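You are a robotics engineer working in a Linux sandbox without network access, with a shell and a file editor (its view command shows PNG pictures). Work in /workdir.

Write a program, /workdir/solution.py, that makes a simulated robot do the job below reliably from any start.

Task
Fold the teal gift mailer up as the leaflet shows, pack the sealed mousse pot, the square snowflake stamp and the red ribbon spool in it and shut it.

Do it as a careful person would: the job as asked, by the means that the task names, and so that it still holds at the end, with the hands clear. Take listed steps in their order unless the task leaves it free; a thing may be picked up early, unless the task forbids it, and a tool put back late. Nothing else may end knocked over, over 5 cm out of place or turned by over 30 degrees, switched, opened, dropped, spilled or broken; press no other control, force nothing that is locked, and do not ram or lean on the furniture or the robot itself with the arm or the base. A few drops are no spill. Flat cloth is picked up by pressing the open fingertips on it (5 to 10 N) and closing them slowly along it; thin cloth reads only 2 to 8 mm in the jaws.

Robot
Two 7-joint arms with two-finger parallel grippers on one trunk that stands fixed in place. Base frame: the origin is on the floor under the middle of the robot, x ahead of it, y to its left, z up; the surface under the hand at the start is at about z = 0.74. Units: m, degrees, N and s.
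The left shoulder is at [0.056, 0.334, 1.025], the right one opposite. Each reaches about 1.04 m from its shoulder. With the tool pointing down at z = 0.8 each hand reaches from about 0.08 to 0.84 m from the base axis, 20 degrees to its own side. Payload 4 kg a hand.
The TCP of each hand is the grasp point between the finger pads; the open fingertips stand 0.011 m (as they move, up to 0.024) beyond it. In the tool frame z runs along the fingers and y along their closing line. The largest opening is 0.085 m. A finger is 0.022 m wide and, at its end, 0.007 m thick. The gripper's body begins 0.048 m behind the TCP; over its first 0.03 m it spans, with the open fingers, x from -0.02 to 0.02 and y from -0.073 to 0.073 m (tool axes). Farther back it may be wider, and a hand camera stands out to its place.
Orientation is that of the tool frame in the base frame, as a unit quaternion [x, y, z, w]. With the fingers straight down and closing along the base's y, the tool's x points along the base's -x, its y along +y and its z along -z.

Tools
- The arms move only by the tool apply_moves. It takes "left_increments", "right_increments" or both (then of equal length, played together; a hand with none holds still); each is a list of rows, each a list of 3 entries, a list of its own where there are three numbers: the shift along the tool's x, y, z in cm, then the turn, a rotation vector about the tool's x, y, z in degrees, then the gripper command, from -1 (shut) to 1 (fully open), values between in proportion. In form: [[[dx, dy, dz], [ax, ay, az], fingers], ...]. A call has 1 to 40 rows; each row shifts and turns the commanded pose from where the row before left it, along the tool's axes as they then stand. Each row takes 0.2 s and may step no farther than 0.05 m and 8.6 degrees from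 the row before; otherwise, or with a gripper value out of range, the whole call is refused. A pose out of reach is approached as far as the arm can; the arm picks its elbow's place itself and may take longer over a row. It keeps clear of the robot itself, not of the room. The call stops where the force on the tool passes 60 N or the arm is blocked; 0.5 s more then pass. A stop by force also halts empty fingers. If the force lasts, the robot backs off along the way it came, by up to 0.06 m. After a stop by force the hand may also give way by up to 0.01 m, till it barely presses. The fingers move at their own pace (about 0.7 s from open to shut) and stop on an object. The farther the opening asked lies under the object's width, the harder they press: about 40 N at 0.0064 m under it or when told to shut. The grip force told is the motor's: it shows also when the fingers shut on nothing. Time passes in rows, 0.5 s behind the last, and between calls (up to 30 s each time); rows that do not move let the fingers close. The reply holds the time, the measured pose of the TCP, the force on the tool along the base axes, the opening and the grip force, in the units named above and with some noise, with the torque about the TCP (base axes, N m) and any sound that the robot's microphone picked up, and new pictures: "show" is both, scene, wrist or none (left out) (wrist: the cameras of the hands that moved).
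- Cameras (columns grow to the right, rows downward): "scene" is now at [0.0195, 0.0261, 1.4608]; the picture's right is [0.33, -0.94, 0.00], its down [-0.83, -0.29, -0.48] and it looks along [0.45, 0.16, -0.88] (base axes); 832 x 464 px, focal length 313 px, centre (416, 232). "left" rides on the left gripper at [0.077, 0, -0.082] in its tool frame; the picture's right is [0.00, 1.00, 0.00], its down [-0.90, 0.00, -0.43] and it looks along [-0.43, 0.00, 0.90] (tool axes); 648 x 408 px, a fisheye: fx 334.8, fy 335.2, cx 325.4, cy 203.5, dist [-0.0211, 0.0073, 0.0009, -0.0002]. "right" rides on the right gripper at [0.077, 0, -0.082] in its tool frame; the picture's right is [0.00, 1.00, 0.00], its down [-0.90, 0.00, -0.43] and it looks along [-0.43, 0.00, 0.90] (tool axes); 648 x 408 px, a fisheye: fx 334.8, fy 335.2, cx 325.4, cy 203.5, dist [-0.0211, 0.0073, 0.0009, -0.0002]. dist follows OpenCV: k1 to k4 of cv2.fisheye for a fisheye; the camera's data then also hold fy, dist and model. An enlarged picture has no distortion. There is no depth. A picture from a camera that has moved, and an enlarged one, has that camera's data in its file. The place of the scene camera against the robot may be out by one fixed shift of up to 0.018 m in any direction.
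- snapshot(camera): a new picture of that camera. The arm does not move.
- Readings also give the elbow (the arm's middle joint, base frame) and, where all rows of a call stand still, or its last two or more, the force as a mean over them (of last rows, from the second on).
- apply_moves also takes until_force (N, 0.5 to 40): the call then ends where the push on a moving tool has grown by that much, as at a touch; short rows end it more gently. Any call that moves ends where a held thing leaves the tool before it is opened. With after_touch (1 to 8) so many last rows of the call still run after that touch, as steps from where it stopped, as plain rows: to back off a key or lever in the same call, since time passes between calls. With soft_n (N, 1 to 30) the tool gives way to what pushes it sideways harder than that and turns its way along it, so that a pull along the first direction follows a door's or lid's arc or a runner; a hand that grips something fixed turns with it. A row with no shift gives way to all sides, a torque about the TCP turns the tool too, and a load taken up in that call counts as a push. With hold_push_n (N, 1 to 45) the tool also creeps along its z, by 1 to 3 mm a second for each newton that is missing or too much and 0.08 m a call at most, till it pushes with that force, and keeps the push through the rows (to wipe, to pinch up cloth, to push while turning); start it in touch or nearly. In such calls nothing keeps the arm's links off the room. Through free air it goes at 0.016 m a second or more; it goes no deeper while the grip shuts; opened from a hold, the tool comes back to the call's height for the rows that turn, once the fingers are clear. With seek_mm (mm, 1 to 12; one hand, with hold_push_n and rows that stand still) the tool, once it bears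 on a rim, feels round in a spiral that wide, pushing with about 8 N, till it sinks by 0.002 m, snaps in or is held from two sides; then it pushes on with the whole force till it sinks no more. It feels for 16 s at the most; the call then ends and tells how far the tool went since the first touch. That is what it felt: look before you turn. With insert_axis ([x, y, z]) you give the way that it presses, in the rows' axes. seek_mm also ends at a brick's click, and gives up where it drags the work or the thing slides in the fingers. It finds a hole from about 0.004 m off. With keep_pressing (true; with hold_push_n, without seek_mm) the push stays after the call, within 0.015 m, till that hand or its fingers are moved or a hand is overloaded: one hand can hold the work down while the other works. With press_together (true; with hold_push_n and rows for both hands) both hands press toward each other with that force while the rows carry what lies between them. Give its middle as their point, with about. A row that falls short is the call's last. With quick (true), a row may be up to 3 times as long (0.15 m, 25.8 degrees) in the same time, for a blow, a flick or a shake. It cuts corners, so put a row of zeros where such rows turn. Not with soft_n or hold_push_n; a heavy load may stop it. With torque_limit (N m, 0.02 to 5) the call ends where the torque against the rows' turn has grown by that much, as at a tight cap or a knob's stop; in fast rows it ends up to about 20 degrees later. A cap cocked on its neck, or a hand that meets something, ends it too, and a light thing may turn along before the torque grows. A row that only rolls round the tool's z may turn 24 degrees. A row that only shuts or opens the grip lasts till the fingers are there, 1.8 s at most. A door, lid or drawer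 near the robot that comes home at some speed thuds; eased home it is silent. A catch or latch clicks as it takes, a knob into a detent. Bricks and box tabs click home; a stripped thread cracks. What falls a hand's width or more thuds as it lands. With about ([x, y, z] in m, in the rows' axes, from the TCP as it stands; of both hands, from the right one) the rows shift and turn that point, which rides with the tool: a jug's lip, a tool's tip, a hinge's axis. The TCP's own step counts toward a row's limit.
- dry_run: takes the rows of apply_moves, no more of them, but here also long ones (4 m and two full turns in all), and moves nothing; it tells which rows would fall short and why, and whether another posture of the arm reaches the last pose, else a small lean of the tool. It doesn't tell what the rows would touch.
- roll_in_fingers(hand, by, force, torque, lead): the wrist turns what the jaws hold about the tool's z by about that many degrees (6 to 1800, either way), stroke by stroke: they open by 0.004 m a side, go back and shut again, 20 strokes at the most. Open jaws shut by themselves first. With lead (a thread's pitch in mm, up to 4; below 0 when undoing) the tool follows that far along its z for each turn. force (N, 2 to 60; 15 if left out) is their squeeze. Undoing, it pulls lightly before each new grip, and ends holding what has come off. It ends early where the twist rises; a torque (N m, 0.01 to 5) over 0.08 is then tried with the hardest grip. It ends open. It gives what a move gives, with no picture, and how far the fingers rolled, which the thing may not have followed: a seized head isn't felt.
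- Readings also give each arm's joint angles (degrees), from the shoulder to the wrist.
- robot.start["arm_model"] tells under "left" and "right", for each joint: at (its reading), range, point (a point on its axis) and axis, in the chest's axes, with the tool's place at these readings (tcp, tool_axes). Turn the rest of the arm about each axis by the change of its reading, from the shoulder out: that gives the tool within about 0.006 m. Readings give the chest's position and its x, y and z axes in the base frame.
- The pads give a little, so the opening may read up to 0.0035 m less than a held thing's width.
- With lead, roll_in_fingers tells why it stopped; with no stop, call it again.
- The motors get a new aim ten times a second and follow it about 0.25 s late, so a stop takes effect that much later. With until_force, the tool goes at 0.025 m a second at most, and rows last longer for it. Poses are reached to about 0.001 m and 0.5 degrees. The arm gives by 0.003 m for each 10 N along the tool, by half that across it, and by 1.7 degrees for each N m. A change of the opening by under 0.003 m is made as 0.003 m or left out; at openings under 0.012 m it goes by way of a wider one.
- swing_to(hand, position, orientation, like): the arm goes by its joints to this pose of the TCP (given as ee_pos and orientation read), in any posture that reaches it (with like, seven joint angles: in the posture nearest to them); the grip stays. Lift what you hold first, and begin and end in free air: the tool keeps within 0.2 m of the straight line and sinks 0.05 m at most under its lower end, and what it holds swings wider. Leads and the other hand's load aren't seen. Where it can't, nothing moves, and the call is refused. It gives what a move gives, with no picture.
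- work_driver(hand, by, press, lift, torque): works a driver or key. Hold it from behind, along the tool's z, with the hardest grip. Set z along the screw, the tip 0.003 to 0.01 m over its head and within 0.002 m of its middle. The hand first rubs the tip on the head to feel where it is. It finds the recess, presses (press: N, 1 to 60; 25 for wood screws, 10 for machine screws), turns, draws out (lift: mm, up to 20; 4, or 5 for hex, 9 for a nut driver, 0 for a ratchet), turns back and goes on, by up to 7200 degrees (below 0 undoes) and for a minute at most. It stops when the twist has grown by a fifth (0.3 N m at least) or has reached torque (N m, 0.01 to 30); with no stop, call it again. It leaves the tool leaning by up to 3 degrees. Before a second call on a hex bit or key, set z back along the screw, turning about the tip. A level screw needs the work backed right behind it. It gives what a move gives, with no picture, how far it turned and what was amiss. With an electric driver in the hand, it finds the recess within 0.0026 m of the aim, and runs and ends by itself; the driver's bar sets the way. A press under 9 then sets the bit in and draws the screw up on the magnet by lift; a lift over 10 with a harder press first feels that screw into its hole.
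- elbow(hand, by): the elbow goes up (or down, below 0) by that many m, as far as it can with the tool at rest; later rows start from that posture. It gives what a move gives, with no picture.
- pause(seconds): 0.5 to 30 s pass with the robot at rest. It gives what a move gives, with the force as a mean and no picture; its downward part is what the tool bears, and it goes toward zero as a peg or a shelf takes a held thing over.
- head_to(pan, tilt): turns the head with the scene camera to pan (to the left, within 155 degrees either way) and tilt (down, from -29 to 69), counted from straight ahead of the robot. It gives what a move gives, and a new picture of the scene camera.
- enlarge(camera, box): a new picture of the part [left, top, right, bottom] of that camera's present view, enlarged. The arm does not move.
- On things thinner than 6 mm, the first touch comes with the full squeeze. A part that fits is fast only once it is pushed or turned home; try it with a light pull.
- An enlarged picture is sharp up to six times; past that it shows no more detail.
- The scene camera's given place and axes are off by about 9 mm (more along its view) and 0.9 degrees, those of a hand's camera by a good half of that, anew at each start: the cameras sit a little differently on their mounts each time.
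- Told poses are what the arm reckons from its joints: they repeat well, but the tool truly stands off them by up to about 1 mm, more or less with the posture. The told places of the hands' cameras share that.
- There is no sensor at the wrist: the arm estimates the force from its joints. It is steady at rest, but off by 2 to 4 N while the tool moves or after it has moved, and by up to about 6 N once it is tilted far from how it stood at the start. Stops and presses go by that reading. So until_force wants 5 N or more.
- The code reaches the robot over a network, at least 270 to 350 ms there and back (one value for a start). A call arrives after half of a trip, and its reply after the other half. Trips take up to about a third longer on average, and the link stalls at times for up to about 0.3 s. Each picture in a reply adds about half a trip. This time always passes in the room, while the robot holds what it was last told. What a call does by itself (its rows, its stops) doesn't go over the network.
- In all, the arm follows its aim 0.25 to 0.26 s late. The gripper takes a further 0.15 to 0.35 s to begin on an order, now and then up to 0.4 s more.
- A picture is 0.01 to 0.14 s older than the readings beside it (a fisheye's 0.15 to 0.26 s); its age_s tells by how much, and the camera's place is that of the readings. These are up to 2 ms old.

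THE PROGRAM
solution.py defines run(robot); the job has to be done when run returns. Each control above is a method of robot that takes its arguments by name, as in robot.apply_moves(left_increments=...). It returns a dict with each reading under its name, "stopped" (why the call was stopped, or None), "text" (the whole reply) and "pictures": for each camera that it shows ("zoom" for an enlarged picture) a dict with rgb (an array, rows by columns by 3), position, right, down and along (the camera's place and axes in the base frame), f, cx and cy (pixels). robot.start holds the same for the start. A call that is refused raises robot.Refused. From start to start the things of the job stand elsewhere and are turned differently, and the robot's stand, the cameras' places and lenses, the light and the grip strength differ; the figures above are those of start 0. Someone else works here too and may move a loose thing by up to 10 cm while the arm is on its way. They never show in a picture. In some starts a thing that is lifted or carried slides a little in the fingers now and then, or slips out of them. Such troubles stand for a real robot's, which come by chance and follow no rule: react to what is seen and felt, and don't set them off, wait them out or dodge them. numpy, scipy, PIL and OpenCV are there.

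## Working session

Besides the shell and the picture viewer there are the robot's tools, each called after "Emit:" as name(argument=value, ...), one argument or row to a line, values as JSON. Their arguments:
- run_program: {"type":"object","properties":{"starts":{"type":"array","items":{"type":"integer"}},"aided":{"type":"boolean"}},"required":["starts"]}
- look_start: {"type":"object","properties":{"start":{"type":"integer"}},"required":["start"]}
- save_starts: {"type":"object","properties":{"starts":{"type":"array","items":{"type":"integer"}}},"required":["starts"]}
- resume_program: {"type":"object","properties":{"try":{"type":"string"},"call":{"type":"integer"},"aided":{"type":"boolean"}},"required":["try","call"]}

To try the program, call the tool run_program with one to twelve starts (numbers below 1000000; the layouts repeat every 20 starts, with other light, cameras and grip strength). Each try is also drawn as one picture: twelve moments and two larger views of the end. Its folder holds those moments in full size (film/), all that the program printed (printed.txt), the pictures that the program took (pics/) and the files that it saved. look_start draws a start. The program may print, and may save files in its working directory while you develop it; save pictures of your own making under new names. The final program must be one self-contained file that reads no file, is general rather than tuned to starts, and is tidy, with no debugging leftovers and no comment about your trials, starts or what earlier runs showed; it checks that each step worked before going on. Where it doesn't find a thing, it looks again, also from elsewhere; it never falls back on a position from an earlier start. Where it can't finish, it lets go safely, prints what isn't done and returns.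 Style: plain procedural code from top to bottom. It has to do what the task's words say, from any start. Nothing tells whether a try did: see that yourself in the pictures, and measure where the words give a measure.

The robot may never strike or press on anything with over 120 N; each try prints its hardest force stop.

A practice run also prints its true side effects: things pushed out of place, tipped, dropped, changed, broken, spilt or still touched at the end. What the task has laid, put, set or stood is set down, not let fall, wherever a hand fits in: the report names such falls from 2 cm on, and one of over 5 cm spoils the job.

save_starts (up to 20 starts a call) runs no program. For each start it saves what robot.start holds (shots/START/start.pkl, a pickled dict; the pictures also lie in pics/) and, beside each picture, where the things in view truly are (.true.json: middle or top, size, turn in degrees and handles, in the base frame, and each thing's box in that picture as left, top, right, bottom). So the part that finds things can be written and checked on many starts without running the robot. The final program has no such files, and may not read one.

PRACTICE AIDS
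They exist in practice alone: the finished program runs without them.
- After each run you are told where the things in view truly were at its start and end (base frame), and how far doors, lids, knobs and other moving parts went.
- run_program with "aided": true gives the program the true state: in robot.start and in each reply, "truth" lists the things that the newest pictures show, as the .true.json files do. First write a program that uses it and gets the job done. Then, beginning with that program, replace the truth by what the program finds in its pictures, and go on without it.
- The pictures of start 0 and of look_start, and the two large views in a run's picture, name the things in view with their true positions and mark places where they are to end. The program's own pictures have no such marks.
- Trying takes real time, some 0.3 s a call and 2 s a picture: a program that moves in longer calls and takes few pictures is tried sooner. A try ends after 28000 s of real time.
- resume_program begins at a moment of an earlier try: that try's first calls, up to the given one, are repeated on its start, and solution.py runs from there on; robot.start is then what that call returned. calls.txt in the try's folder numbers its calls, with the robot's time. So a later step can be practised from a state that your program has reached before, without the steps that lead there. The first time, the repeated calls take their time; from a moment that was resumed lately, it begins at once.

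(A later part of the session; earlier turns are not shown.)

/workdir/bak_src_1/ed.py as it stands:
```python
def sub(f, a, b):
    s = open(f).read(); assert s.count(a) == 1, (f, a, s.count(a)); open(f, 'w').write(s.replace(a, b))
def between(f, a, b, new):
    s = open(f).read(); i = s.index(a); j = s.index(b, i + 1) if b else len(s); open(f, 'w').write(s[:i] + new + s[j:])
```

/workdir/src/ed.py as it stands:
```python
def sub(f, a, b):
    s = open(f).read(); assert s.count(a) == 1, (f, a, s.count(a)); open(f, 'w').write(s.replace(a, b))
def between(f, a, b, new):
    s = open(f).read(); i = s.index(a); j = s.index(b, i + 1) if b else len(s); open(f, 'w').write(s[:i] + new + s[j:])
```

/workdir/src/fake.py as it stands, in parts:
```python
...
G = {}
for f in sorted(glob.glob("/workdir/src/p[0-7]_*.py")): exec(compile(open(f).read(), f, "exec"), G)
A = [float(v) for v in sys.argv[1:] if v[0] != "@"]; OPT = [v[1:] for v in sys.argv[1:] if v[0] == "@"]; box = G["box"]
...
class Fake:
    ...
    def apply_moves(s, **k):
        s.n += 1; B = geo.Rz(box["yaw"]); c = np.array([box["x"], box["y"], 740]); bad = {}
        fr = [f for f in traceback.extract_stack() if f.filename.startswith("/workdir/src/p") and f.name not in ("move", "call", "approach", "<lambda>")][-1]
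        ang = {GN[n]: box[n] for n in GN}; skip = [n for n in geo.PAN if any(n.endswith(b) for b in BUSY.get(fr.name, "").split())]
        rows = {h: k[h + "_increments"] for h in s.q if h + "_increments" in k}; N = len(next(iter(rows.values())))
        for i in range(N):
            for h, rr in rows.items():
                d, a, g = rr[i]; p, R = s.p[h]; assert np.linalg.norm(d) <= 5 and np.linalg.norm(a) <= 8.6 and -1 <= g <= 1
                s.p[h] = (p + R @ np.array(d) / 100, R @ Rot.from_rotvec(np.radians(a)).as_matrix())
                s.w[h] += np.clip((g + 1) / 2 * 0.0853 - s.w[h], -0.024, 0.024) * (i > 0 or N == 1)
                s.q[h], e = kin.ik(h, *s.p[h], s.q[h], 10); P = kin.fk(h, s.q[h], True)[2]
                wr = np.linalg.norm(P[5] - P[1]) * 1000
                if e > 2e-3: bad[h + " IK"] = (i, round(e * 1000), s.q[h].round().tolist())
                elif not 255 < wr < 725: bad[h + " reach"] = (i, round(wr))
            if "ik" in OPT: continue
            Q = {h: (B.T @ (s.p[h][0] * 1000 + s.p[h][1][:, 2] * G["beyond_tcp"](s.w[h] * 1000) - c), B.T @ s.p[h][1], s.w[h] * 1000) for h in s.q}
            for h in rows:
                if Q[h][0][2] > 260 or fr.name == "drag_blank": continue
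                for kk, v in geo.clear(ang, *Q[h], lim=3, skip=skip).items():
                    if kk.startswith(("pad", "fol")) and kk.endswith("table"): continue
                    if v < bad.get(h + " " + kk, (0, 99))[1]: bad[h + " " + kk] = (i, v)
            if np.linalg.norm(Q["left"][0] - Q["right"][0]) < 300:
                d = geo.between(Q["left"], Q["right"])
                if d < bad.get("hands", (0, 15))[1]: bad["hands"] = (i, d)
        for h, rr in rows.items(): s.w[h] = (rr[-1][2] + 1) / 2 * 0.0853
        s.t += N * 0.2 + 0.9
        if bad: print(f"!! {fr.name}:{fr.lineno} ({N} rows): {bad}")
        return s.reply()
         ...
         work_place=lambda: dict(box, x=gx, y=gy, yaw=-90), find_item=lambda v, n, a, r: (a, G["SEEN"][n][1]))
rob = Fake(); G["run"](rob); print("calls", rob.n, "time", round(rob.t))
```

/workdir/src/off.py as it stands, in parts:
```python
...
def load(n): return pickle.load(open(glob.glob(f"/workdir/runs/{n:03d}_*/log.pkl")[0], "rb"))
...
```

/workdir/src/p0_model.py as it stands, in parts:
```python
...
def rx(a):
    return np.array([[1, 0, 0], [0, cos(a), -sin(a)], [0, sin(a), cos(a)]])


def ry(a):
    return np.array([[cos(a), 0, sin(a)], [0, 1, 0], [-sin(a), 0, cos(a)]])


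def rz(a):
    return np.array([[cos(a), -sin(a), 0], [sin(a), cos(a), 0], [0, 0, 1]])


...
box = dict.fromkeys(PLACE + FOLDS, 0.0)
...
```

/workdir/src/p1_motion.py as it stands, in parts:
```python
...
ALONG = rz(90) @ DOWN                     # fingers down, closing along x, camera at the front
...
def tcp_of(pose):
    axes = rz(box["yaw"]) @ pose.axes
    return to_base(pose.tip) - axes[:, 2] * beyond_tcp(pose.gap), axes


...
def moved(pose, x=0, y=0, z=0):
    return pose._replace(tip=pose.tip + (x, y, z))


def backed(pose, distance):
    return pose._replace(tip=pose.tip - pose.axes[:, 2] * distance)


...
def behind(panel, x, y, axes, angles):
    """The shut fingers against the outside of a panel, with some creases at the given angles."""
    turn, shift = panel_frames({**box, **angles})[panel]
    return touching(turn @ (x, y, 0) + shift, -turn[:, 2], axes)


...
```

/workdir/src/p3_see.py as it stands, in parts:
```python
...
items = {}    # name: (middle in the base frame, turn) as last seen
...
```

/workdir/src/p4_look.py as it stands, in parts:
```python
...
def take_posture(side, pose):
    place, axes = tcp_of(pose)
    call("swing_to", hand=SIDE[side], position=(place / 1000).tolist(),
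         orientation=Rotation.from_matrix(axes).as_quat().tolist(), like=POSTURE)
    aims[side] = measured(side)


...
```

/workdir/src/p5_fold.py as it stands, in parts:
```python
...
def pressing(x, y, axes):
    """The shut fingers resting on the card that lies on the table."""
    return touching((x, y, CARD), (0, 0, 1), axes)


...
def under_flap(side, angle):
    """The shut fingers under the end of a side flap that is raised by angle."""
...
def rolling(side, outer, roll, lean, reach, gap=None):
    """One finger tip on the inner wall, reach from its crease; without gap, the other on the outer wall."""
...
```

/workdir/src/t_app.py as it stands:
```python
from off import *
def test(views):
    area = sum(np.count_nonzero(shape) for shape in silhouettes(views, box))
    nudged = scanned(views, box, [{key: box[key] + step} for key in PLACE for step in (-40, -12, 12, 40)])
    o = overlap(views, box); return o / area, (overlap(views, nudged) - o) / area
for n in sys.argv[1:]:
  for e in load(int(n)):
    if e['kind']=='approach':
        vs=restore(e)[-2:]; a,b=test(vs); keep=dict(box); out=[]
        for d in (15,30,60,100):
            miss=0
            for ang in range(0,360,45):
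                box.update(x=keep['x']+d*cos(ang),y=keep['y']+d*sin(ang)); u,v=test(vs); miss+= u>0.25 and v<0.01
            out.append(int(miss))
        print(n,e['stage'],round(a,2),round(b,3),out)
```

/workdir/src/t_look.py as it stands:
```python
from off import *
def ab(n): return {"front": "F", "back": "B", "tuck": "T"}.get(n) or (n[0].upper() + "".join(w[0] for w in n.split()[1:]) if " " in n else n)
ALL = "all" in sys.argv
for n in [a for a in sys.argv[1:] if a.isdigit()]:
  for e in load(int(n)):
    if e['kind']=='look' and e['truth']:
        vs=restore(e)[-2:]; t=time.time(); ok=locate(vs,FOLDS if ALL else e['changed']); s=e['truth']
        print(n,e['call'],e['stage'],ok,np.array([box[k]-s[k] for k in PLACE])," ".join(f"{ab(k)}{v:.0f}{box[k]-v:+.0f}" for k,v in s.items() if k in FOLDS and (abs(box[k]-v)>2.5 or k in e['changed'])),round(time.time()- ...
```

Emit:
run_program(
  starts=[8,4,11],
  aided=true,
)

```text
start 8: the program ran to its end; ended at 522 s after 205 calls; force stops 0; side effects: none; picture: runs/044_start8/film.png
truly, at the start (base frame, m): teal gift mailer middle [0.453, 0.334, 0.741], turned -105.0 degrees; sealed mousse pot middle [0.356, -0.072, 0.752], turned -73.0 degrees; teal gift mailer inside top [0.457, 0.333, 0.743], turned -105.0 degrees; square snowflake stamp middle [0.431, -0.074, 0.752], turned -76.0 degrees; red ribbon spool middle [0.567, -0.025, 0.751], turned -61.0 degrees; teal gift mailer left back ear middle [0.564, 0.423, 0.741], turned to 0.0 degrees (shut 90.0, open 0.0); teal gift mailer back wall middle [0.535, 0.312, 0.741], turned to -0.0 degrees (shut 90.0, open 0.0); teal gift mailer left lid wing middle [0.644, 0.39, 0.741], turned to 0.0 degrees (shut 90.0, open 0.0); teal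 gift mailer left outer wall middle [0.485, 0.453, 0.741], turned to -0.0 degrees (shut 90.0, open 0.0); teal gift mailer lid middle [0.616, 0.29, 0.741], turned to -0.0 degrees (shut 90.0, open 0.0); teal gift mailer left wall top middle [0.493, 0.484, 0.741], turned to 0.0 degrees (shut 90.0, open 0.0); teal gift mailer left inner wall middle [0.502, 0.515, 0.741], turned to 0.0 degrees (shut 90.0, open 0.0); teal gift mailer left front ear middle [0.402, 0.467, 0.741], turned to -0.0 degrees (shut 90.0, open 0.0); teal gift mailer tuck flap middle [0.694, 0.269, 0.741], turned to -0.0 degrees (shut 90.0, open 0.0); teal gift mailer front wall middle [0.371, 0.357, 0.741], turned to 0.0 degrees (shut 90.0, open 0.0); teal gift mailer right back ear middle [0.504, 0.202, 0.741], turned to 0.0 degrees (shut 90.0, open 0.0)
truly, at the end (base frame, m): teal gift mailer middle [0.536, 0.21, 0.741], turned -91.0 degrees; sealed mousse pot middle [0.356, -0.072, 0.752], turned -73.0 degrees; teal gift mailer inside top [0.54, 0.21, 0.743], turned -91.0 degrees; square snowflake stamp middle [0.431, -0.074, 0.752], turned -76.0 degrees; red ribbon spool middle [0.569, -0.113, 0.751], turned -60.0 degrees; teal gift mailer right lid wing middle [0.609, 0.105, 0.854], turned to 5.4 degrees (shut 90.0, open 0.0); teal gift mailer left lid wing middle [0.615, 0.312, 0.854], turned to 1.4 degrees (shut 90.0, open 0.0); teal gift mailer tuck flap middle [0.627, 0.208, 0.931], turned to 0.1 degrees (shut 90.0, open 0.0); teal gift mailer lid middle [0.613, 0.209, 0.853], turned to 0.9 degrees (shut 90.0, open 0.0); teal gift mailer right back ear middle [0.571, 0.12, 0.773], turned to 91.3 degrees (shut 90.0, open 0.0); teal gift mailer left back ear middle [0.575, 0.298, 0.773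], turned to 93.6 degrees (shut 90.0, open 0.0); teal gift mailer left front ear middle [0.502, 0.299, 0.772], turned to 95.3 degrees (shut 90.0, open 0.0); teal gift mailer right front ear middle [0.498, 0.121, 0.772], turned to 90.7 degrees (shut 90.0, open 0.0); teal gift mailer right inner wall middle [0.532, 0.024, 0.742], turned to 0.0 degrees (shut 90.0, open 0.0); teal gift mailer left inner wall middle [0.54, 0.397, 0.742], turned to 0.0 degrees (shut 90.0, open 0.0); teal gift mailer left wall top middle [0.539, 0.365, 0.742], turned to 0.3 degrees (shut 90.0, open 0.0)
truly, parts that move: teal gift mailer left back ear turns from 90 (shut) to 0 (open) degrees: 0 at the start, -1.1 to 160.1 on the way, 93.6 at the end; teal gift mailer back wall turns from 90 (shut) to 0 (open) degrees: -0 at the start, -0 to 91.6 on the way, 79.2 at the end; teal gift mailer left lid wing turns from 90 (shut) to 0 (open) degrees: 0 at the start, 0 to 9.5 on the way, 1.4 at the end; teal gift mailer left outer wall turns from 90 (shut) to 0 (open) degrees: -0 at the start, -0 to 0.1 on the way, 0.1 at the end; teal gift mailer lid turns from 90 (shut) to 0 (open) degrees: -0 at the start, -1.7 to 14.3 on the way, 0.9 at the end; teal gift mailer left wall top turns from 90 (shut) to 0 (open) degrees: 0 at the start, 0 to 0.3 on the way, 0.3 at the end; teal gift mailer left inner wall turns from 90 (shut) to 0 (open) degrees: 0 at the start, 0 to 0 on the way, 0 at the end; teal gift mailer left front ear turns from 90 (shut) to 0 (open) degrees: -0 at the start, -10.8 to 164.1 on the way, 95.3 at the end
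ide); the 
Starting anew on the side walls: stopped in row 17 (right hand): the arm was blocked (upper arm on something outside); the commanded pose is now the measured one
  !stop 173 stopped in row 4 (right hand): the arm was blocked; the commanded pose is now the measured
  !stop 174 stopped in row 3 (right hand): the arm was blocked (upper arm on something outside); the c
[177 t453] until   err[0.7 0.2 0.0] 
  !stop 178 stopped in row 17 (right hand): the arm was blocked (upper arm on something outside); the 
Starting anew on the side walls: stopped in row 17 (right hand): the arm was blocked (upper arm on something outside); the commanded pose is now the measured one
  !stop 180 stopped in row 4 (right hand): the arm was blocked (upper arm on something outside); the c
  !stop 181 stopped in row 3 (right hand): the arm was blocked; the commanded pose is now the measured
[184 t470] until   err[0.5 0.1 0.0] Lt+11
  !stop 185 stopped in row 17 (right hand): the arm was blocked (upper arm on something outside); the 
Starting anew on the side walls: stopped in row 17 (right hand): the arm was blocked (upper arm on something outside); the commanded pose is now the measured one
  !stop 187 stopped in row 4 (right hand): the arm was blocked (upper arm on something outside); the c
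  !stop 188 stopped in row 3 (right hand): the arm was blocked (upper arm on something outside); the c
[191 t487] until   err[0.8 0.3 -0.0] Lt+10 Ri-4
  !stop 192 stopped in row 17 (right hand): the arm was blocked (upper arm on something outside); the 
Starting anew on the side walls: stopped in row 17 (right hand): the arm was blocked (upper arm on something outside); the commanded pose is now the measured one
  !stop 194 stopped in row 2 (right hand): the arm was blocked (upper arm on something outside); the c
  !stop 195 stopped in row 4 (right hand): the arm was blocked; the commanded pose is now the measured
[198 t504] until   err[0.8 0.2 -0.0] Lt+11
  !stop 199 stopped in row 17 (right hand): the arm was blocked (upper arm on something outside); the 
Starting anew on the side walls: stopped in row 17 (right hand): the arm was blocked (upper arm on something outside); the commanded pose is now the measured one
  !stop 201 stopped in row 4 (right hand): the arm was blocked; the commanded pose is now the measured
  !stop 202 stopped in row 3 (right hand): the arm was blocked; the commanded pose is now the measured
[205 t521] until   err[0.7 0.1 0.0] Lt+10
Not done: the side walls

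start 4: the program ran to its end; ended at 195 s after 98 calls; force stops 0; side effects: none; picture: runs/044_start4/film.png
truly, at the start (base frame, m): teal gift mailer middle [0.537, 0.106, 0.741], turned 63.0 degrees; sealed mousse pot middle [0.439, -0.212, 0.752], turned -96.0 degrees; teal gift mailer inside top [0.533, 0.108, 0.743], turned 63.0 degrees; square snowflake stamp middle [0.561, -0.214, 0.752], turned -113.0 degrees; red ribbon spool middle [0.638, -0.191, 0.751], turned -104.0 degrees; teal gift mailer back wall middle [0.46, 0.145, 0.741], turned to -0.0 degrees (shut 90.0, open 0.0); teal gift mailer left back ear middle [0.41, 0.042, 0.741], turned to 0.0 degrees (shut 90.0, open 0.0); teal gift mailer left inner wall middle [0.453, -0.06, 0.741], turned to 0.0 degrees (shut 90.0, open 0.0); teal gift mailer lid middle [0.386, 0.183, 0.741], turned to -0.0 degrees (shut 90.0, open 0.0); teal gift mailer left outer wall middle [0.482, -0.003, 0.741], turned to -0.0 degrees (shut 90.0, open 0.0); teal gift mailer left lid wing middle [0.338, 0.091, 0.741], turned to 0.0 degrees (shut 90.0, open 0.0); teal gift mailer left wall top middle [0.467, -0.032, 0.741], turned to 0.0 degrees (shut 90.0, open 0.0); teal gift mailer left front ear middle [0.56, -0.034, 0.741], turned to -0.0 degrees (shut 90.0, open 0.0); teal gift mailer right back ear middle [0.514, 0.247, 0.741], turned to 0.0 degrees (shut 90.0, open 0.0); teal gift mailer front wall middle [0.613, 0.068, 0.741], turned to 0.0 degrees (shut 90.0, open 0.0); teal gift mailer right lid wing middle [0.431, 0.275, 0.741], turned to 0.0 degrees (shut 90.0, open 0.0)
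truly, at the end (base frame, m): teal gift mailer middle [0.537, 0.106, 0.741], turned 63.0 degrees; sealed mousse pot middle [0.439, -0.212, 0.752], turned -96.0 degrees; teal gift mailer inside top [0.533, 0.108, 0.743], turned 63.0 degrees; square snowflake stamp middle [0.561, -0.214, 0.752], turned -113.0 degrees; red ribbon spool middle [0.638, -0.191, 0.751], turned -104.0 degrees; teal gift mailer left front ear middle [0.56, -0.034, 0.741], turned to -0.0 degrees (shut 90.0, open 0.0); teal gift mailer right inner wall middle [0.621, 0.273, 0.741], turned to 0.0 degrees (shut 90.0, open 0.0); teal gift mailer right wall top middle [0.607, 0.244, 0.741], turned to 0.0 degrees (shut 90.0, open 0.0); teal gift mailer right outer wall middle [0.592, 0.216, 0.741], turned to -0.0 degrees (shut 90.0, open 0.0); teal gift mailer right back ear middle [0.514, 0.247, 0.741], turned to 0.0 degrees (shut 90.0, open 0.0); teal gift mailer left outer wall middle [0.482, -0.003, 0.741], turned to -0.0 degrees (shut 90.0, open 0.0); teal gift mailer left wall top middle [0.467, -0.032, 0.741], turned to 0.0 degrees (shut 90.0, open 0.0); teal gift mailer left inner wall middle [0.453, -0.06, 0.741], turned to 0.0 degrees (shut 90.0, open 0.0); teal gift mailer front wall middle [0.613, 0.068, 0.741], turned to 0.0 degrees (shut 90.0, open 0.0); teal gift mailer right front ear middle [0.664, 0.171, 0.741], turned to -0.0 degrees (shut 90.0, open 0.0); teal gift mailer right lid wing middle [0.431, 0.275, 0.741], turned to 0.0 degrees (shut 90.0, open 0.0)
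truly, parts that move: teal gift mailer back wall turns from 90 (shut) to 0 (open) degrees: -0 at the start, -0 to -0 on the way, -0 at the end; teal gift mailer left back ear turns from 90 (shut) to 0 (open) degrees: 0 at the start, 0 to 0 on the way, 0 at the end; teal gift mailer left inner wall turns from 90 (shut) to 0 (open) degrees: 0 at the start, 0 to 0 on the way, 0 at the end; teal gift mailer lid turns from 90 (shut) to 0 (open) degrees: -0 at the start, -0 to -0 on the way, -0 at the end; teal gift mailer left outer wall turns from 90 (shut) to 0 (open) degrees: -0 at the start, -0 to -0 on the way, -0 at the end; teal gift mailer left lid wing turns from 90 (shut) to 0 (open) degrees: 0 at the start, 0 to 0 on the way, 0 at the end; teal gift mailer left wall top turns from 90 (shut) to 0 (open) degrees: 0 at the start, 0 to 0 on the way, 0 at the end; teal gift mailer left front ear turns from 90 (shut) to 0 (open) degrees: -0 at the start, -0 to -0 on the way, -0 at the end
[8 t11] blank 1.00 x=537 y=106 yaw=63 err[0.6 3.6 -0.0] 
edge 290.0 goal 450.0 130 {'mouss': array([ 439.2, -211.7]), 'snowf': array([ 560.1, -210.3]), 'ribbo': array([ 635.5, -185.9])}
Starting anew on placing the mailer: the mailer has moved
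[17 t28] until   err[0.2 4.0 -0.1] 
Starting anew on placing the mailer: the mailer has moved
[26 t46] until   err[0.1 3.9 -0.1] 
Starting anew on placing the mailer: the mailer has moved
[35 t64] until   err[0.2 3.9 -0.1] 
Starting anew on placing the mailer: the mailer has moved
[44 t81] until   err[0.1 3.9 -0.1] 
Starting anew on placing the mailer: the mailer has moved
[53 t100] until   err[0.1 4.4 -0.1] 
Starting anew on placing the mailer: the mailer has moved
[62 t119] until   err[0.2 4.1 -0.1] 
Starting anew on placing the mailer: the mailer has moved
[71 t137] until   err[0.2 3.9 -0.1] 
Starting anew on placing the mailer: the mailer has moved
[80 t156] until   err[0.1 4.1 -0.1] 
Starting anew on placing the mailer: the mailer has moved
[89 t175] until   err[0.4 4.1 -0.1] 
Starting anew on placing the mailer: the mailer has moved
[98 t194] until   err[0.4 4.1 -0.1] 
Not done: placing the mailer

start 11: the program ran to its end; ended at 258 s after 109 calls; force stops 0; side effects: none; picture: runs/044_start11/film.png
truly, at the start (base frame, m): teal gift mailer middle [0.501, 0.08, 0.741], turned -137.0 degrees; sealed mousse pot middle [0.426, -0.239, 0.752], turned -80.0 degrees; teal gift mailer inside top [0.504, 0.077, 0.743], turned -137.0 degrees; square snowflake stamp middle [0.538, -0.203, 0.752], turned -69.0 degrees; red ribbon spool middle [0.67, -0.24, 0.751], turned -97.0 degrees; teal gift mailer back wall middle [0.56, 0.017, 0.741], turned to -0.0 degrees (shut 90.0, open 0.0); teal gift mailer left outer wall middle [0.591, 0.164, 0.741], turned to -0.0 degrees (shut 90.0, open 0.0); teal gift mailer front wall middle [0.443, 0.142, 0.741], turned to 0.0 degrees (shut 90.0, open 0.0); teal gift mailer left back ear middle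 [0.642, 0.097, 0.741], turned to 0.0 degrees (shut 90.0, open 0.0); teal gift mailer left wall top middle [0.614, 0.186, 0.741], turned to 0.0 degrees (shut 90.0, open 0.0); teal gift mailer left front ear middle [0.527, 0.22, 0.741], turned to -0.0 degrees (shut 90.0, open 0.0); teal gift mailer left inner wall middle [0.637, 0.207, 0.741], turned to 0.0 degrees (shut 90.0, open 0.0); teal gift mailer right outer wall middle [0.412, -0.004, 0.741], turned to -0.0 degrees (shut 90.0, open 0.0); teal gift mailer lid middle [0.617, -0.044, 0.741], turned to -0.0 degrees (shut 90.0, open 0.0); teal gift mailer right back ear middle [0.475, -0.06, 0.741], turned to 0.0 degrees (shut 90.0, open 0.0); teal gift mailer left lid wing middle [0.693, 0.026, 0.741], turned to 0.0 degrees (shut 90.0, open 0.0)
truly, at the end (base frame, m): teal gift mailer middle [0.509, 0.126, 0.742], turned -90.0 degrees; sealed mousse pot middle [0.426, -0.239, 0.752], turned -80.0 degrees; teal gift mailer inside top [0.513, 0.126, 0.743], turned -90.0 degrees; square snowflake stamp middle [0.538, -0.203, 0.752], turned -69.0 degrees; red ribbon spool middle [0.67, -0.24, 0.751], turned -97.0 degrees; teal gift mailer left inner wall middle [0.51, 0.313, 0.742], turned to 0.0 degrees (shut 90.0, open 0.0); teal gift mailer left wall top middle [0.51, 0.281, 0.742], turned to 0.5 degrees (shut 90.0, open 0.0); teal gift mailer right inner wall middle [0.507, -0.06, 0.742], turned to 0.0 degrees (shut 90.0, open 0.0); teal gift mailer right wall top middle [0.507, -0.028, 0.742], turned to 0.0 degrees (shut 90.0, open 0.0); teal gift mailer left outer wall middle [0.51, 0.249, 0.742], turned to 0.0 degrees (shut 90.0, open 0.0); teal gift mailer left back ear middle [0.594, 0.241, 0.742], turned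 to 0.1 degrees (shut 90.0, open 0.0); teal gift mailer right outer wall middle [0.508, 0.004, 0.742], turned to 0.0 degrees (shut 90.0, open 0.0); teal gift mailer right back ear middle [0.592, 0.011, 0.742], turned to 0.0 degrees (shut 90.0, open 0.0); teal gift mailer left front ear middle [0.425, 0.242, 0.742], turned to 0.1 degrees (shut 90.0, open 0.0); teal gift mailer right front ear middle [0.424, 0.012, 0.742], turned to 0.0 degrees (shut 90.0, open 0.0); teal gift mailer left lid wing middle [0.68, 0.228, 0.742], turned to 0.1 degrees (shut 90.0, open 0.0)
truly, parts that move: teal gift mailer back wall turns from 90 (shut) to 0 (open) degrees: -0 at the start, -0 to -0 on the way, 0 at the end; teal gift mailer left outer wall turns from 90 (shut) to 0 (open) degrees: -0 at the start, -0 to -0 on the way, 0 at the end; teal gift mailer front wall turns from 90 (shut) to 0 (open) degrees: 0 at the start, 0 to 0 on the way, 0 at the end; teal gift mailer left back ear turns from 90 (shut) to 0 (open) degrees: 0 at the start, 0 to 0.1 on the way, 0.1 at the end; teal gift mailer left wall top turns from 90 (shut) to 0 (open) degrees: 0 at the start, 0 to 0.5 on the way, 0.5 at the end; teal gift mailer left front ear turns from 90 (shut) to 0 (open) degrees: -0 at the start, -0 to 0.1 on the way, 0.1 at the end; teal gift mailer left inner wall turns from 90 (shut) to 0 (open) degrees: 0 at the start, 0 to 0 on the way, 0 at the end; teal gift mailer right outer wall turns from 90 (shut) to 0 (open) degrees: -0 at the start, -0 to -0 on the way, 0 at the end
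[8 t10] blank 1.00 x=501 y=80 yaw=-137 err[-1.4 0.3 -0.0] 
edge 360.0 goal 505.0 130 {'mouss': array([ 424.6, -241.2]), 'snowf': array([ 537.1, -201.5]), 'ribbo': array([ 664.7, -236.2])}
  !stop 15 stopped in row 3 (left hand): the held thing left the tool; the commanded pose is now the 
[20 t32] drag_blank  x=509 y=121 yaw=-98 err[-0.6 1.0 0.0] 
  !stop 27 stopped in row 3 (left hand): the held thing left the tool; the commanded pose is now the 
[32 t52] drag_blank  y=127 yaw=-90 err[-1.2 1.0 -0.1] 
[35 t55] calibrate   err[-1.3 1.1 -0.1] 
calibrated  err[-0.3 -0.6 -0.1]  [-0.1 -0.3  0.  -3.9 -2.5 16.5] [ 0.2  0.1  0.2  1.4  1.3 -2.4]
[61 t122] raise_front   err[-0.0 -0.7 -0.2] 
[77 t164] raise_front   err[-0.3 -0.7 -0.2] 
[93 t209] raise_front   err[-0.3 -0.6 -0.1] 
[109 t257] raise_front   err[-0.5 -0.6 -0.3] 
Not done: the front wall
```

```bash
cd /workdir; head -c 2200 runs/044_start8/printed.txt; echo; sed -n 150,175p runs/044_start8/calls.txt | cut -c1-200
```

```text
[8 t26] blank 0.99 x=453 y=334 yaw=-105 err[-0.1 0.3 -0.3] 
edge 260.0 goal 425.0 210.0 {'mouss': array([353.9, -72. ]), 'snowf': array([430.8, -75. ]), 'ribbo': array([568.4, -24.7])}
   ribbo [0.4 0.7]  (array([316.9, 205.2,  11. ]), 0)
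   ribbo [-1.9  1.2]  (array([316.9, 205.2,  11. ]), 0)
[21 t52] set_aside   err[-0.3 -0.4 -0.2] 
[32 t71] drag_blank  x=432 y=218 yaw=-90 err[-0.4 -0.4 -0.1] 
[35 t75] calibrate   err[-0.5 -0.4 -0.1] 
calibrated  err[0.8 0.1 0.3]  [-0.3  0.3 -0.7 -0.3 -0.2  8. ] [-0.1  0.4 -0.1 -1.5  1.   1.3]
[61 t142] raise_front   err[0.4 -0.3 0.3] 
[81 t200] raise_back  y=216 err[0.6 -0.3 0.4] 
[101 t262] raise_back  x=428 yaw=-87 err[0.4 -0.1 0.6] 
[111 t283] shift_box  x=533 y=210 yaw=-90 err[0.3 0.1 0.6] 
[127 t329] fold_ears  Rbe=91 Rfe=91 err[0.7 -0.1 -0.1] 
[143 t376] fold_ears  x=535 Lbe=94 Lfe=96 err[0.7 -0.7 0.4] 
[156 t404] stand_walls  Rw=5 err[0.6 0.2 -0.1] 
  !stop 157 stopped in row 16 (right hand): the arm was blocked (upper arm on something outside); the 
Starting anew on the side walls: stopped in row 16 (right hand): the arm was blocked (upper arm on something outside); the commanded pose is now the measured one
  !stop 159 stopped in row 4 (right hand): the arm was blocked (upper arm on something outside); the c
  !stop 160 stopped in row 3 (right hand): the arm was blocked; the commanded pose is now the measured
[163 t419] until   err[0.8 0.2 0.0] 
  !stop 164 stopped in row 17 (right hand): the arm was blocked (upper arm on something outside); the 
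Starting anew on the side walls: stopped in row 17 (right hand): the arm was blocked (upper arm on something outside); the commanded pose is now the measured one
  !stop 166 stopped in row 4 (right hand): the arm was blocked (upper arm on something outside); the c
  !stop 167 stopped in row 3 (right hand): the arm was blocked; the commanded pose is now the measured
[170 t437] until   err[1.0 -0.2 0.0] 
  !stop 171 stopped in row 17 (right hand): the arm was blocked (upper arm on something outside); the 
Starting anew on the side walls: stopped in row 17 (right hand): the arm was blocked (upper arm on something outside); the commanded pose is now the measured one
  !stop 173 
150 393.8 s apply_moves
151 396.1 s apply_moves
152 398.5 s apply_moves
153 402.4 s apply_moves
154 404.1 s apply_moves
155 404.4 s snapshot
156 405.0 s snapshot
157 412.0 s apply_moves
158 413.7 s apply_moves
159 415.2 s apply_moves
160 416.5 s apply_moves
161 419.3 s apply_moves
162 419.7 s snapshot
163 420.3 s snapshot
164 429.7 s apply_moves
165 431.3 s apply_moves
166 432.8 s apply_moves
167 434.1 s apply_moves
168 437.0 s apply_moves
169 437.4 s snapshot
170 438.0 s snapshot
171 446.0 s apply_moves
172 447.6 s apply_moves
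173 449.1 s apply_moves
174 450.4 s apply_moves
175 453.3 s apply_moves
```

View /workdir/runs/044_start8/film.png

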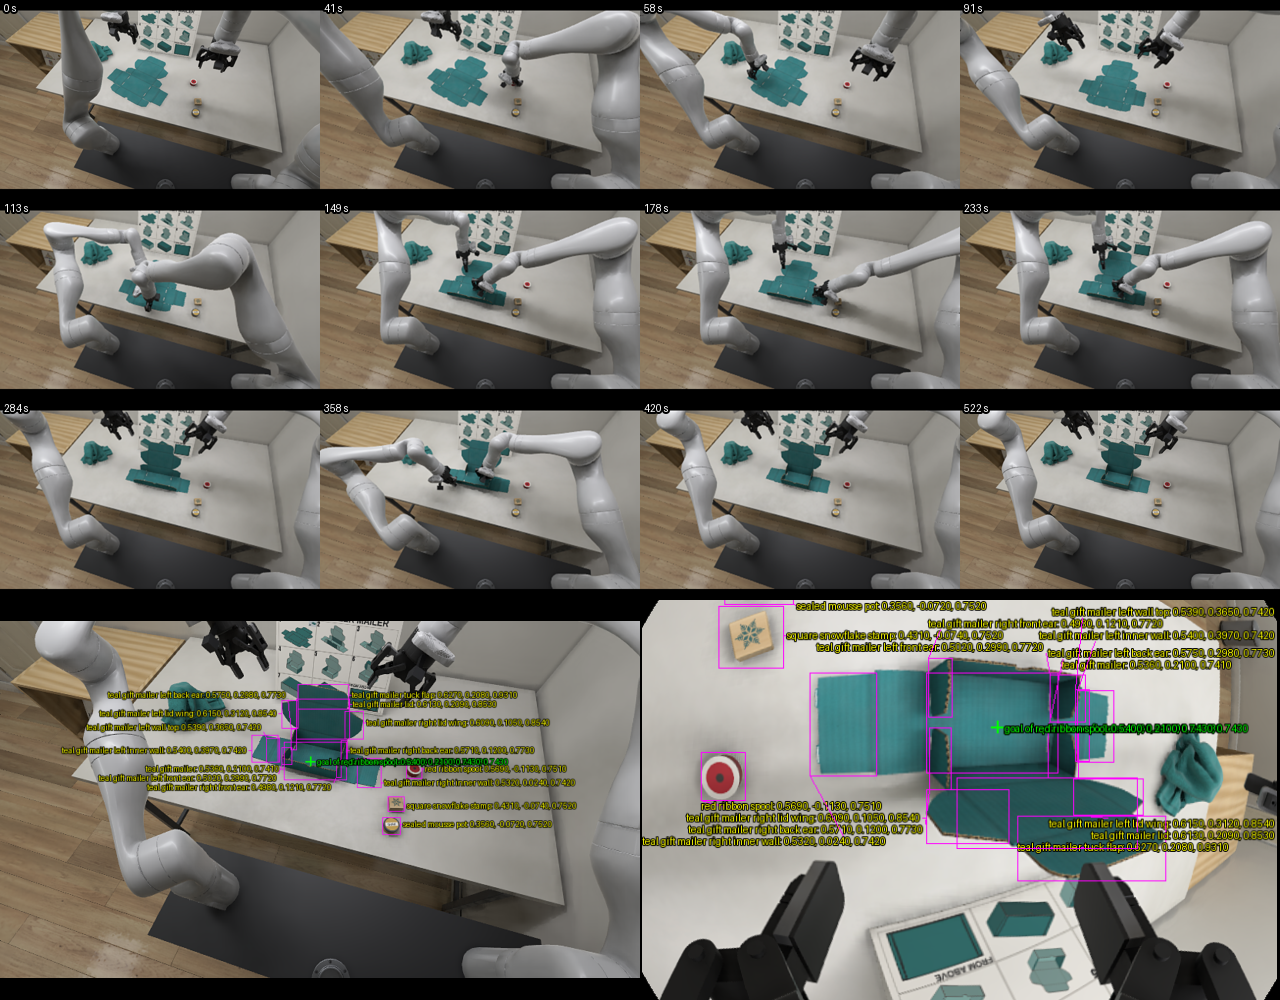

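```bash
cd /workdir/src; sed -i 's#^def load(n).*#def load(n, s="*"): return pickle.load(open(glob.glob(f"/workdir/runs/{n:03d}_start{s}/log.pkl")[0], "rb"))#' off.py; python3 - <<'E'
from off import *
sys.path.insert(0,'/workdir/dev'); import kin
for n,s in ((43,7),(44,8)):
  for e in load(n,s):
    if e['kind']=='approach' and e['stage'] not in('until',):
        P=kin.fk('right',e['q'][1],True)[2]*1000
        print(n,e['call'],e['stage'][:11].ljust(11),e['q'][1].round().astype(int),'el',P[3].round().astype(int),'wr',P[5].round().astype(int))
  if n==44: break
E
python3 - <<'E'
import pickle
st=pickle.load(open('/workdir/shots/8/start.pkl','rb')); print(st.keys()); print(st['text'][:1500])
E
```

```text
43 42 raise_front [ 50  50 -14  87  23  43  16] el [ 271  -87 1296] wr [ 343  124 1075]
43 58 raise_back  [  5  66 -55  93  50  25 110] el [ 441 -304 1203] wr [ 475  -40 1036]
43 77 shift_box   [ 25  38 -29 110  26  16  26] el [ 297 -228 1357] wr [ 355  -36 1114]
43 88 fold_ears   [-21  86 -77  70  38  57 152] el [ 448 -489 1063] wr [ 656 -259 1013]
43 104 fold_ears   [ 14  66 -54  74  47  50 112] el [ 434 -248 1199] wr [ 522   28 1075]
43 120 stand_walls [  2  71 -64  48  37  71 139] el [ 456 -322 1168] wr [ 677  -99 1148]
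43 133 fold_side   [-32  70 -66 104  42  30 138] el [ 388 -547 1174] wr [ 510 -292 1037]
43 167 fold_side   [ 19  44 -28  94   6  30  46] el [ 337 -239 1328] wr [ 459  -34 1123]
43 248 fold_tuck   [ 14  66 -63  32  26  81 139] el [ 432 -245 1202] wr [ 660  -33 1248]
43 261 fold_wing   [-24  80 -64  72  -6  52  99] el [ 434 -506 1103] wr [ 652 -306  997]
43 277 fold_wing   [ 14  44 -35  94  12  33  42] el [ 341 -268 1332] wr [ 462  -49 1142]
43 291 shut_lid    [ 28  57 -19 129   8 -59 110] el [ 373 -171 1256] wr [ 296 -114  957]
44 24 drag_blank  [ -6  24 -53  87  19  78 112] el [ 224 -356 1412] wr [ 424 -122 1350]
44 48 raise_front [59 54 -8 75 16 49 16] el [ 240  -39 1271] wr [ 320  193 1075]
44 64 raise_back  [ 17  63 -46  89  40  20 111] el [ 417 -226 1223] wr [ 447   25 1036]
44 84 raise_back  [ 16  64 -49  89  44  22 108] el [ 422 -233 1216] wr [ 448   24 1036]
44 103 shift_box   [ 36  40 -25 104  22  18  23] el [ 281 -177 1348] wr [ 334   28 1116]
44 114 fold_ears   [-12  85 -74  61  34  57 154] el [ 468 -425 1067] wr [ 675 -194 1012]
44 130 fold_ears   [ 23  69 -48  60  39  53 119] el [ 422 -185 1183] wr [ 535   88 1074]
44 146 stand_walls [ 17  76 -57  22  32  81 147] el [ 452 -219 1130] wr [ 706  -33 1142]
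44 157 fold_side   [-23  58 -64  98  28  34 142] el [ 380 -476 1256] wr [ 519 -228 1121]
44 164 fold_side   [-23  57 -63  98  25  34 144] el [ 380 -474 1258] wr [ 521 -229 1119]
44 171 fold_side   [-23  57 -62  98  24  34 146] el [ 379 -474 1259] wr [ 521 -232 1116]
44 178 fold_side   [-23  56 -61  99  22  33 148] el [ 377 -473 1262] wr [ 520 -235 1115]
44 185 fold_side   [-23  56 -61  99  20  33 149] el [ 376 -474 1262] wr [ 521 -236 1116]
44 192 fold_side   [-24  58 -64  98  25  34 145] el [ 380 -484 1250] wr [ 523 -240 1113]
44 199 fold_side   [-23  56 -60  99  18  32 151] el [ 376 -474 1262] wr [ 522 -241 1110]
dict_keys(['stopped', 'text', 't', 'left_ee_pos', 'left_orientation', 'left_force', 'left_wrist_torque', 'left_gripper_width', 'left_grip_force', 'left_joint angles', 'left_elbow', 'right_ee_pos', 'right_orientation', 'right_force', 'right_wrist_torque', 'right_gripper_width', 'right_grip_force', 'right_joint angles', 'right_elbow', 'chest position', 'chest axes', 'head pan, tilt', 'pictures', 'arm_model'])
t: 0.0
left_ee_pos: [0.5519, 0.379, 1.0084]
left_orientation: [0.0, 1.0, 0.0, 0.0]
left_force: [0.0, 0.0, 0.0]
left_wrist_torque: [0.0, 0.0, 0.0]
left_gripper_width: 0.0851
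left_grip_force: 0.1
left_joint angles: [25.5, 33.6, 54.5, 79.5, -27.2, 80.5, -151.2]
left_elbow: [0.277, 0.2349, 1.372]
right_ee_pos: [0.455, -0.0676, 1.0291]
right_orientation: [0.001, 1.0, 0.001, -0.001]
right_force: [0.0, 0.0, 0.0]
right_wrist_torque: [0.0, 0.0, 0.0]
right_gripper_width: 0.0851
right_grip_force: 0.0
right_joint angles: [57.0, 25.8, 37.3, 80.7, -15.8, 78.7, 160.5]
right_elbow: [0.167, -0.1772, 1.4017]
chest position: [0.0001, -0.0, 1.0249]
chest axes: [[1.0, 0.0004, 0.0], [-0.0004, 1.0, 0.0], [0.0, 0.0, 1.0]]
head pan, tilt: [15.5, 60.7]
```

View /workdir/shots/8/pics/000_scene.png

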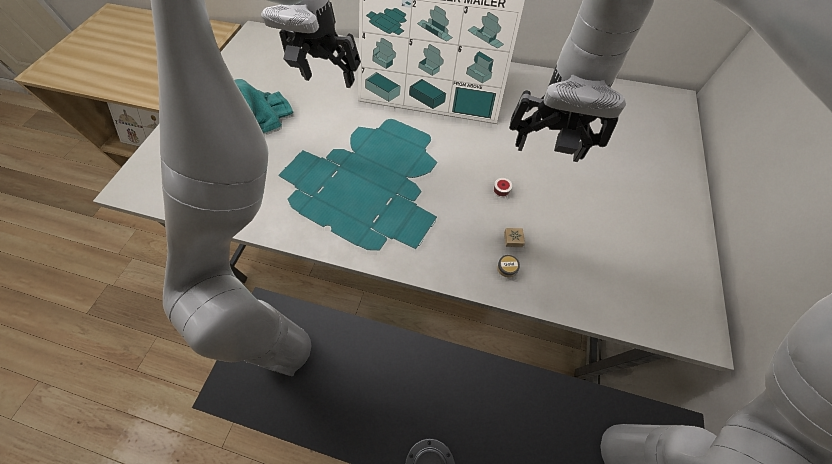

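```bash
cd /workdir/src; cat > t_el.py <<'E'
import sys, os; sys.argv = ["", *os.environ.get("P", "424 186 -78 455 150").split(), "@ik"]
src = open("fake.py").read().replace('rob = Fake(); G["run"](rob)', 'rob = Fake()').replace('print("calls", rob.n, "time", round(rob.t))', '').replace('if bad: print', 'if bad and os.environ.get("BAD"): print')
exec(src)
if os.environ.get("Q"): G["POSTURE"] = eval(os.environ["Q"])
WORST = {}
_ik = kin.ik
def ik(h, *a):
    q, e = _ik(h, *a); st = [f for f in traceback.extract_stack() if f.filename.startswith("/workdir/src/p") and f.name not in ("move", "call", "approach", "<lambda>")][-1]
    el = kin.fk(h, q, True)[2][3] * 1000; k = (st.name, h)
    if h == "right" and el[1] < WORST.get(k, (0,))[0]: WORST[k] = (round(el[1]), st.lineno, q.round().astype(int).tolist())
    return q, e
kin.ik = ik
def app(w):
    G["move"](w)
    if os.environ.get("APP"): print(traceback.extract_stack()[-2].name, rob.q["right"].round().astype(int), (kin.fk("right", rob.q["right"], True)[2][3] * 1000).round())
G["approach"] = app
G["run"](rob)
for k, v in WORST.items():
    if v[0] < -400: print(k[0], v)
E
APP=1 python3 t_el.py; python3 - <<'E'
# wall position per start from the leaflet (table middle) 
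import json,glob
for i in range(20):
    T={t['name']:t for k in ('scene','left','right') for t in json.load(open(f'/workdir/shots/{i}/pics/000_{k}.true.json'))['things']}
    print(i,[round(v*1000) for v in T['mailer leaflet']['centre'][:2]] if 'mailer leaflet' in T else None,end='; ')
E
```

```text
drag_blank [ 33  51 -23  81  22  52  40] [ 337. -157. 1291.]
raise_front [55 50 -6 86 15 42 19] [ 250.  -72. 1298.]
raise_back [ 12  58 -41  96  23  16 128] [ 409. -265. 1250.]
shift_box [ 35  36 -17 111   4  13  40] [ 263. -197. 1368.]
fold_ears [-18  80 -66  67  24  55 162] [ 451. -467. 1101.]
fold_ears [ 19  62 -40  72  30  45 124] [ 412. -219. 1228.]
stand_walls [  8  69 -49  39  21  73 149] [ 449. -284. 1178.]
fold_side [-33  66 -59 100  23  32 159] [ 378. -544. 1198.]
fold_side [ 25  43 -18  92  -9  33  61] [ 321. -214. 1334.]
fold_tuck [ 17  66 -56  26  19  83 143] [ 428. -224. 1200.]
fold_wing [-19  78 -57  66 -15  57 105] [ 445. -473. 1118.]
fold_wing [ 18  43 -28  92   3  34  51] [ 332. -248. 1336.]
shut_lid [ 22  58 -25 128   9 -55 116] [ 393. -202. 1249.]
look (-535, 70, [-31, 67, -60, 84, -16, 51, 108])
raise_back (-451, 142, [-20, 51, -57, 112, 24, 21, 138])
shift_box (-403, 64, [-13, 43, -64, 84, 17, 65, 136])
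fold_ears (-509, 172, [-25, 75, -65, 91, 29, 34, 152])
fold_side (-544, 254, [-33, 66, -59, 100, 23, 32, 159])
fold_tuck (-420, 125, [-16, 46, -65, 82, 15, 56, 140])
fold_wing (-550, 147, [-33, 69, -61, 88, -19, 46, 106])
shut_lid (-453, 180, [-20, 51, -69, 108, 50, 36, 104])
0 None; 1 None; 2 None; 3 None; 4 None; 5 None; 6 None; 7 None; 8 None; 9 None; 10 None; 11 None; 12 None; 13 None; 14 None; 15 None; 16 None; 17 None; 18 None; 19 None; 
```

```bash
cd /workdir/src; sed -i 's/like=POSTURE)/like=POSTURE[side])/; s/^POSTURE = .*/POSTURE = {1: [10, 33, -20, 82, 10, 75, 148], -1: [-20, 33, -50, 82, 24, 78, 148]}/' p4_look.py; sed -i 's/G\["POSTURE"\] = eval/G["POSTURE"][1] = eval/' t_el.py; for q in "[10,33,-20,82,10,75,148]" "[30,30,10,82,-5,75,148]" "[50,30,35,82,-15,75,155]"; do echo "== $q"; P="424 186 -78 455 130" Q=$q BAD=1 python3 t_el.py | grep -v "left IK\|left reach" | cut -c1-150; P="424 186 -78 455 130" Q=$q APP=1 python3 t_el.py | grep "raise_front\|shut_lid \["; done
```

```text
== [10,33,-20,82,10,75,148]
!! fold_ears:170 (11 rows): {'right IK': (8, 3, [-16.0, 73.0, -51.0, 68.0, 4.0, 53.0, 175.0])}
look (-533, 70, [-31, 65, -56, 84, -21, 54, 113])
raise_back (-426, 142, [-18, 45, -46, 114, -7, 21, 170])
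fold_ears (-492, 172, [-23, 68, -54, 91, 6, 32, 173])
fold_side (-531, 254, [-32, 62, -51, 100, 7, 31, 175])
fold_tuck (-425, 125, [-17, 44, -62, 83, 10, 56, 146])
fold_wing (-548, 147, [-34, 66, -56, 88, -25, 50, 111])
shut_lid (-447, 180, [-21, 46, -62, 109, 38, 31, 116])
raise_front [64 48 11 91 -5 39 36] [ 203.  -52. 1306.]
shut_lid [ 14  61 -33 130   7 -55 125] [ 419. -250. 1229.]
== [30,30,10,82,-5,75,148]
!! fold_ears:170 (11 rows): {'right IK': (8, 5, [-16.0, 73.0, -51.0, 68.0, 3.0, 53.0, 175.0])}
look (-533, 70, [-31, 65, -56, 84, -21, 54, 113])
raise_back (-420, 142, [-17, 44, -44, 114, -11, 21, 174])
fold_ears (-492, 172, [-23, 68, -53, 91, 6, 32, 173])
fold_side (-531, 254, [-32, 62, -51, 100, 7, 31, 175])
fold_tuck (-425, 125, [-17, 44, -62, 83, 10, 56, 146])
fold_wing (-548, 147, [-34, 66, -56, 88, -25, 50, 111])
shut_lid (-447, 180, [-21, 46, -62, 109, 38, 31, 116])
raise_front [ 74  50  28  91 -25  42  52] [ 156.  -21. 1293.]
shut_lid [ 14  61 -33 130   7 -55 125] [ 419. -250. 1229.]
== [50,30,35,82,-15,75,155]
!! look:70 (7 rows): {'right IK': (6, 16, [27.0, 31.0, 16.0, 77.0, -35.0, 81.0, 175.0])}
!! look:70 (1 rows): {'right IK': (0, 8, [24.0, 30.0, 12.0, 77.0, -33.0, 80.0, 175.0])}
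!! calibrate:86 (24 rows): {'right IK': (23, 3, [24.0, 30.0, 11.0, 78.0, -33.0, 79.0, 175.0])}
!! fold_ears:170 (11 rows): {'right IK': (8, 5, [-16.0, 73.0, -51.0, 68.0, 3.0, 53.0, 175.0])}
look (-533, 70, [-31, 65, -56, 84, -21, 54, 113])
raise_back (-420, 142, [-17, 44, -44, 114, -11, 21, 174])
fold_ears (-492, 172, [-23, 68, -53, 91, 6, 32, 173])
fold_side (-531, 254, [-32, 62, -51, 100, 7, 31, 175])
fold_tuck (-425, 125, [-17, 44, -62, 83, 10, 56, 146])
fold_wing (-548, 147, [-34, 66, -56, 88, -25, 50, 111])
shut_lid (-447, 180, [-21, 46, -62, 109, 38, 31, 116])
raise_front [ 78  52  36  91 -33  44  59] [ 135.   -6. 1282.]
shut_lid [ 14  61 -33 130   7 -55 125] [ 419. -250. 1229.]
```

```bash
cd /workdir/src; cat > t_sw.py <<'E'
from off import *
sys.path.insert(0,'/workdir/dev'); import kin
def family(pose, q0=(-30,66,-60,100,25,32,140)):
    p,R=tcp_of(pose); kin.HI[6]=400
    q,e=kin.ik('right',p/1000,R,q0); out=[]
    for i in range(60):
        P,T,pts,axs=kin.fk('right',q,True); J=np.r_[np.cross(axs,P-pts).T,axs.T]; n=np.linalg.svd(J)[2][-1]
        q2=q+n*3; sg=np.sign(kin.fk('right',q2,True)[2][3][1]-pts[3][1])
        out.append((pts[3][1]*1000,q.copy())); q,e=kin.ik('right',p/1000,R,q+sg*n*4,10)
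    return out
box.update(x=532,y=130,yaw=-90,front=80,back=80)
def ear(lean,roll): 
    return moved(behind("right back ear",130,80,ry(lean)@rx(-8)@rz(roll)@ALONG,{"right back ear":-20}),x=50,z=20)
def roll_(p,r): return p._replace(axes=p.axes@rz(-r))
st=moved(under_flap(1,15),x=22)
C={'under':backed(st,50),'under0':st,'under50':under_flap(1,50),'roll65':rolling(1,65,8,35,44,57),'roll91':rolling(1,91,15,35,44,57),'ear':ear(45,0),'aside':pressing(138,0,ry(35)@ALONG)}
for k,p in C.items():
    print(k.ljust(8),end='')
    for r in (0,-15,-30,-45):
        f=[(y,q) for y,q in family(roll_(p,r)) if q[6]<170]
        y,q=max(f,key=lambda a:a[0]) if f else (0,np.zeros(7)); print(f" r{r}: {y:.0f} q6={q[5]:.0f}",end='')
    print()
E
python3 t_sw.py
```

```text
under    r0: -545 q6=32 r-15: -510 q6=31 r-30: -475 q6=33 r-45: -426 q6=38
under0   r0: -517 q6=26 r-15: -491 q6=25 r-30: -462 q6=27 r-45: -418 q6=31
under50  r0: -455 q6=27 r-15: -426 q6=28 r-30: -385 q6=32 r-45: -316 q6=41
roll65   r0: -412 q6=30 r-15: -373 q6=32 r-30: -326 q6=37 r-45: -229 q6=52
roll91   r0: -353 q6=30 r-15: -314 q6=33 r-30: -253 q6=41 r-45: 16 q6=106
ear      r0: -468 q6=54 r-15: -422 q6=54 r-30: -353 q6=60 r-45: -97 q6=117
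aside    r0: -389 q6=22 r-15: -363 q6=23 r-30: -331 q6=26 r-45: -274 q6=35
```

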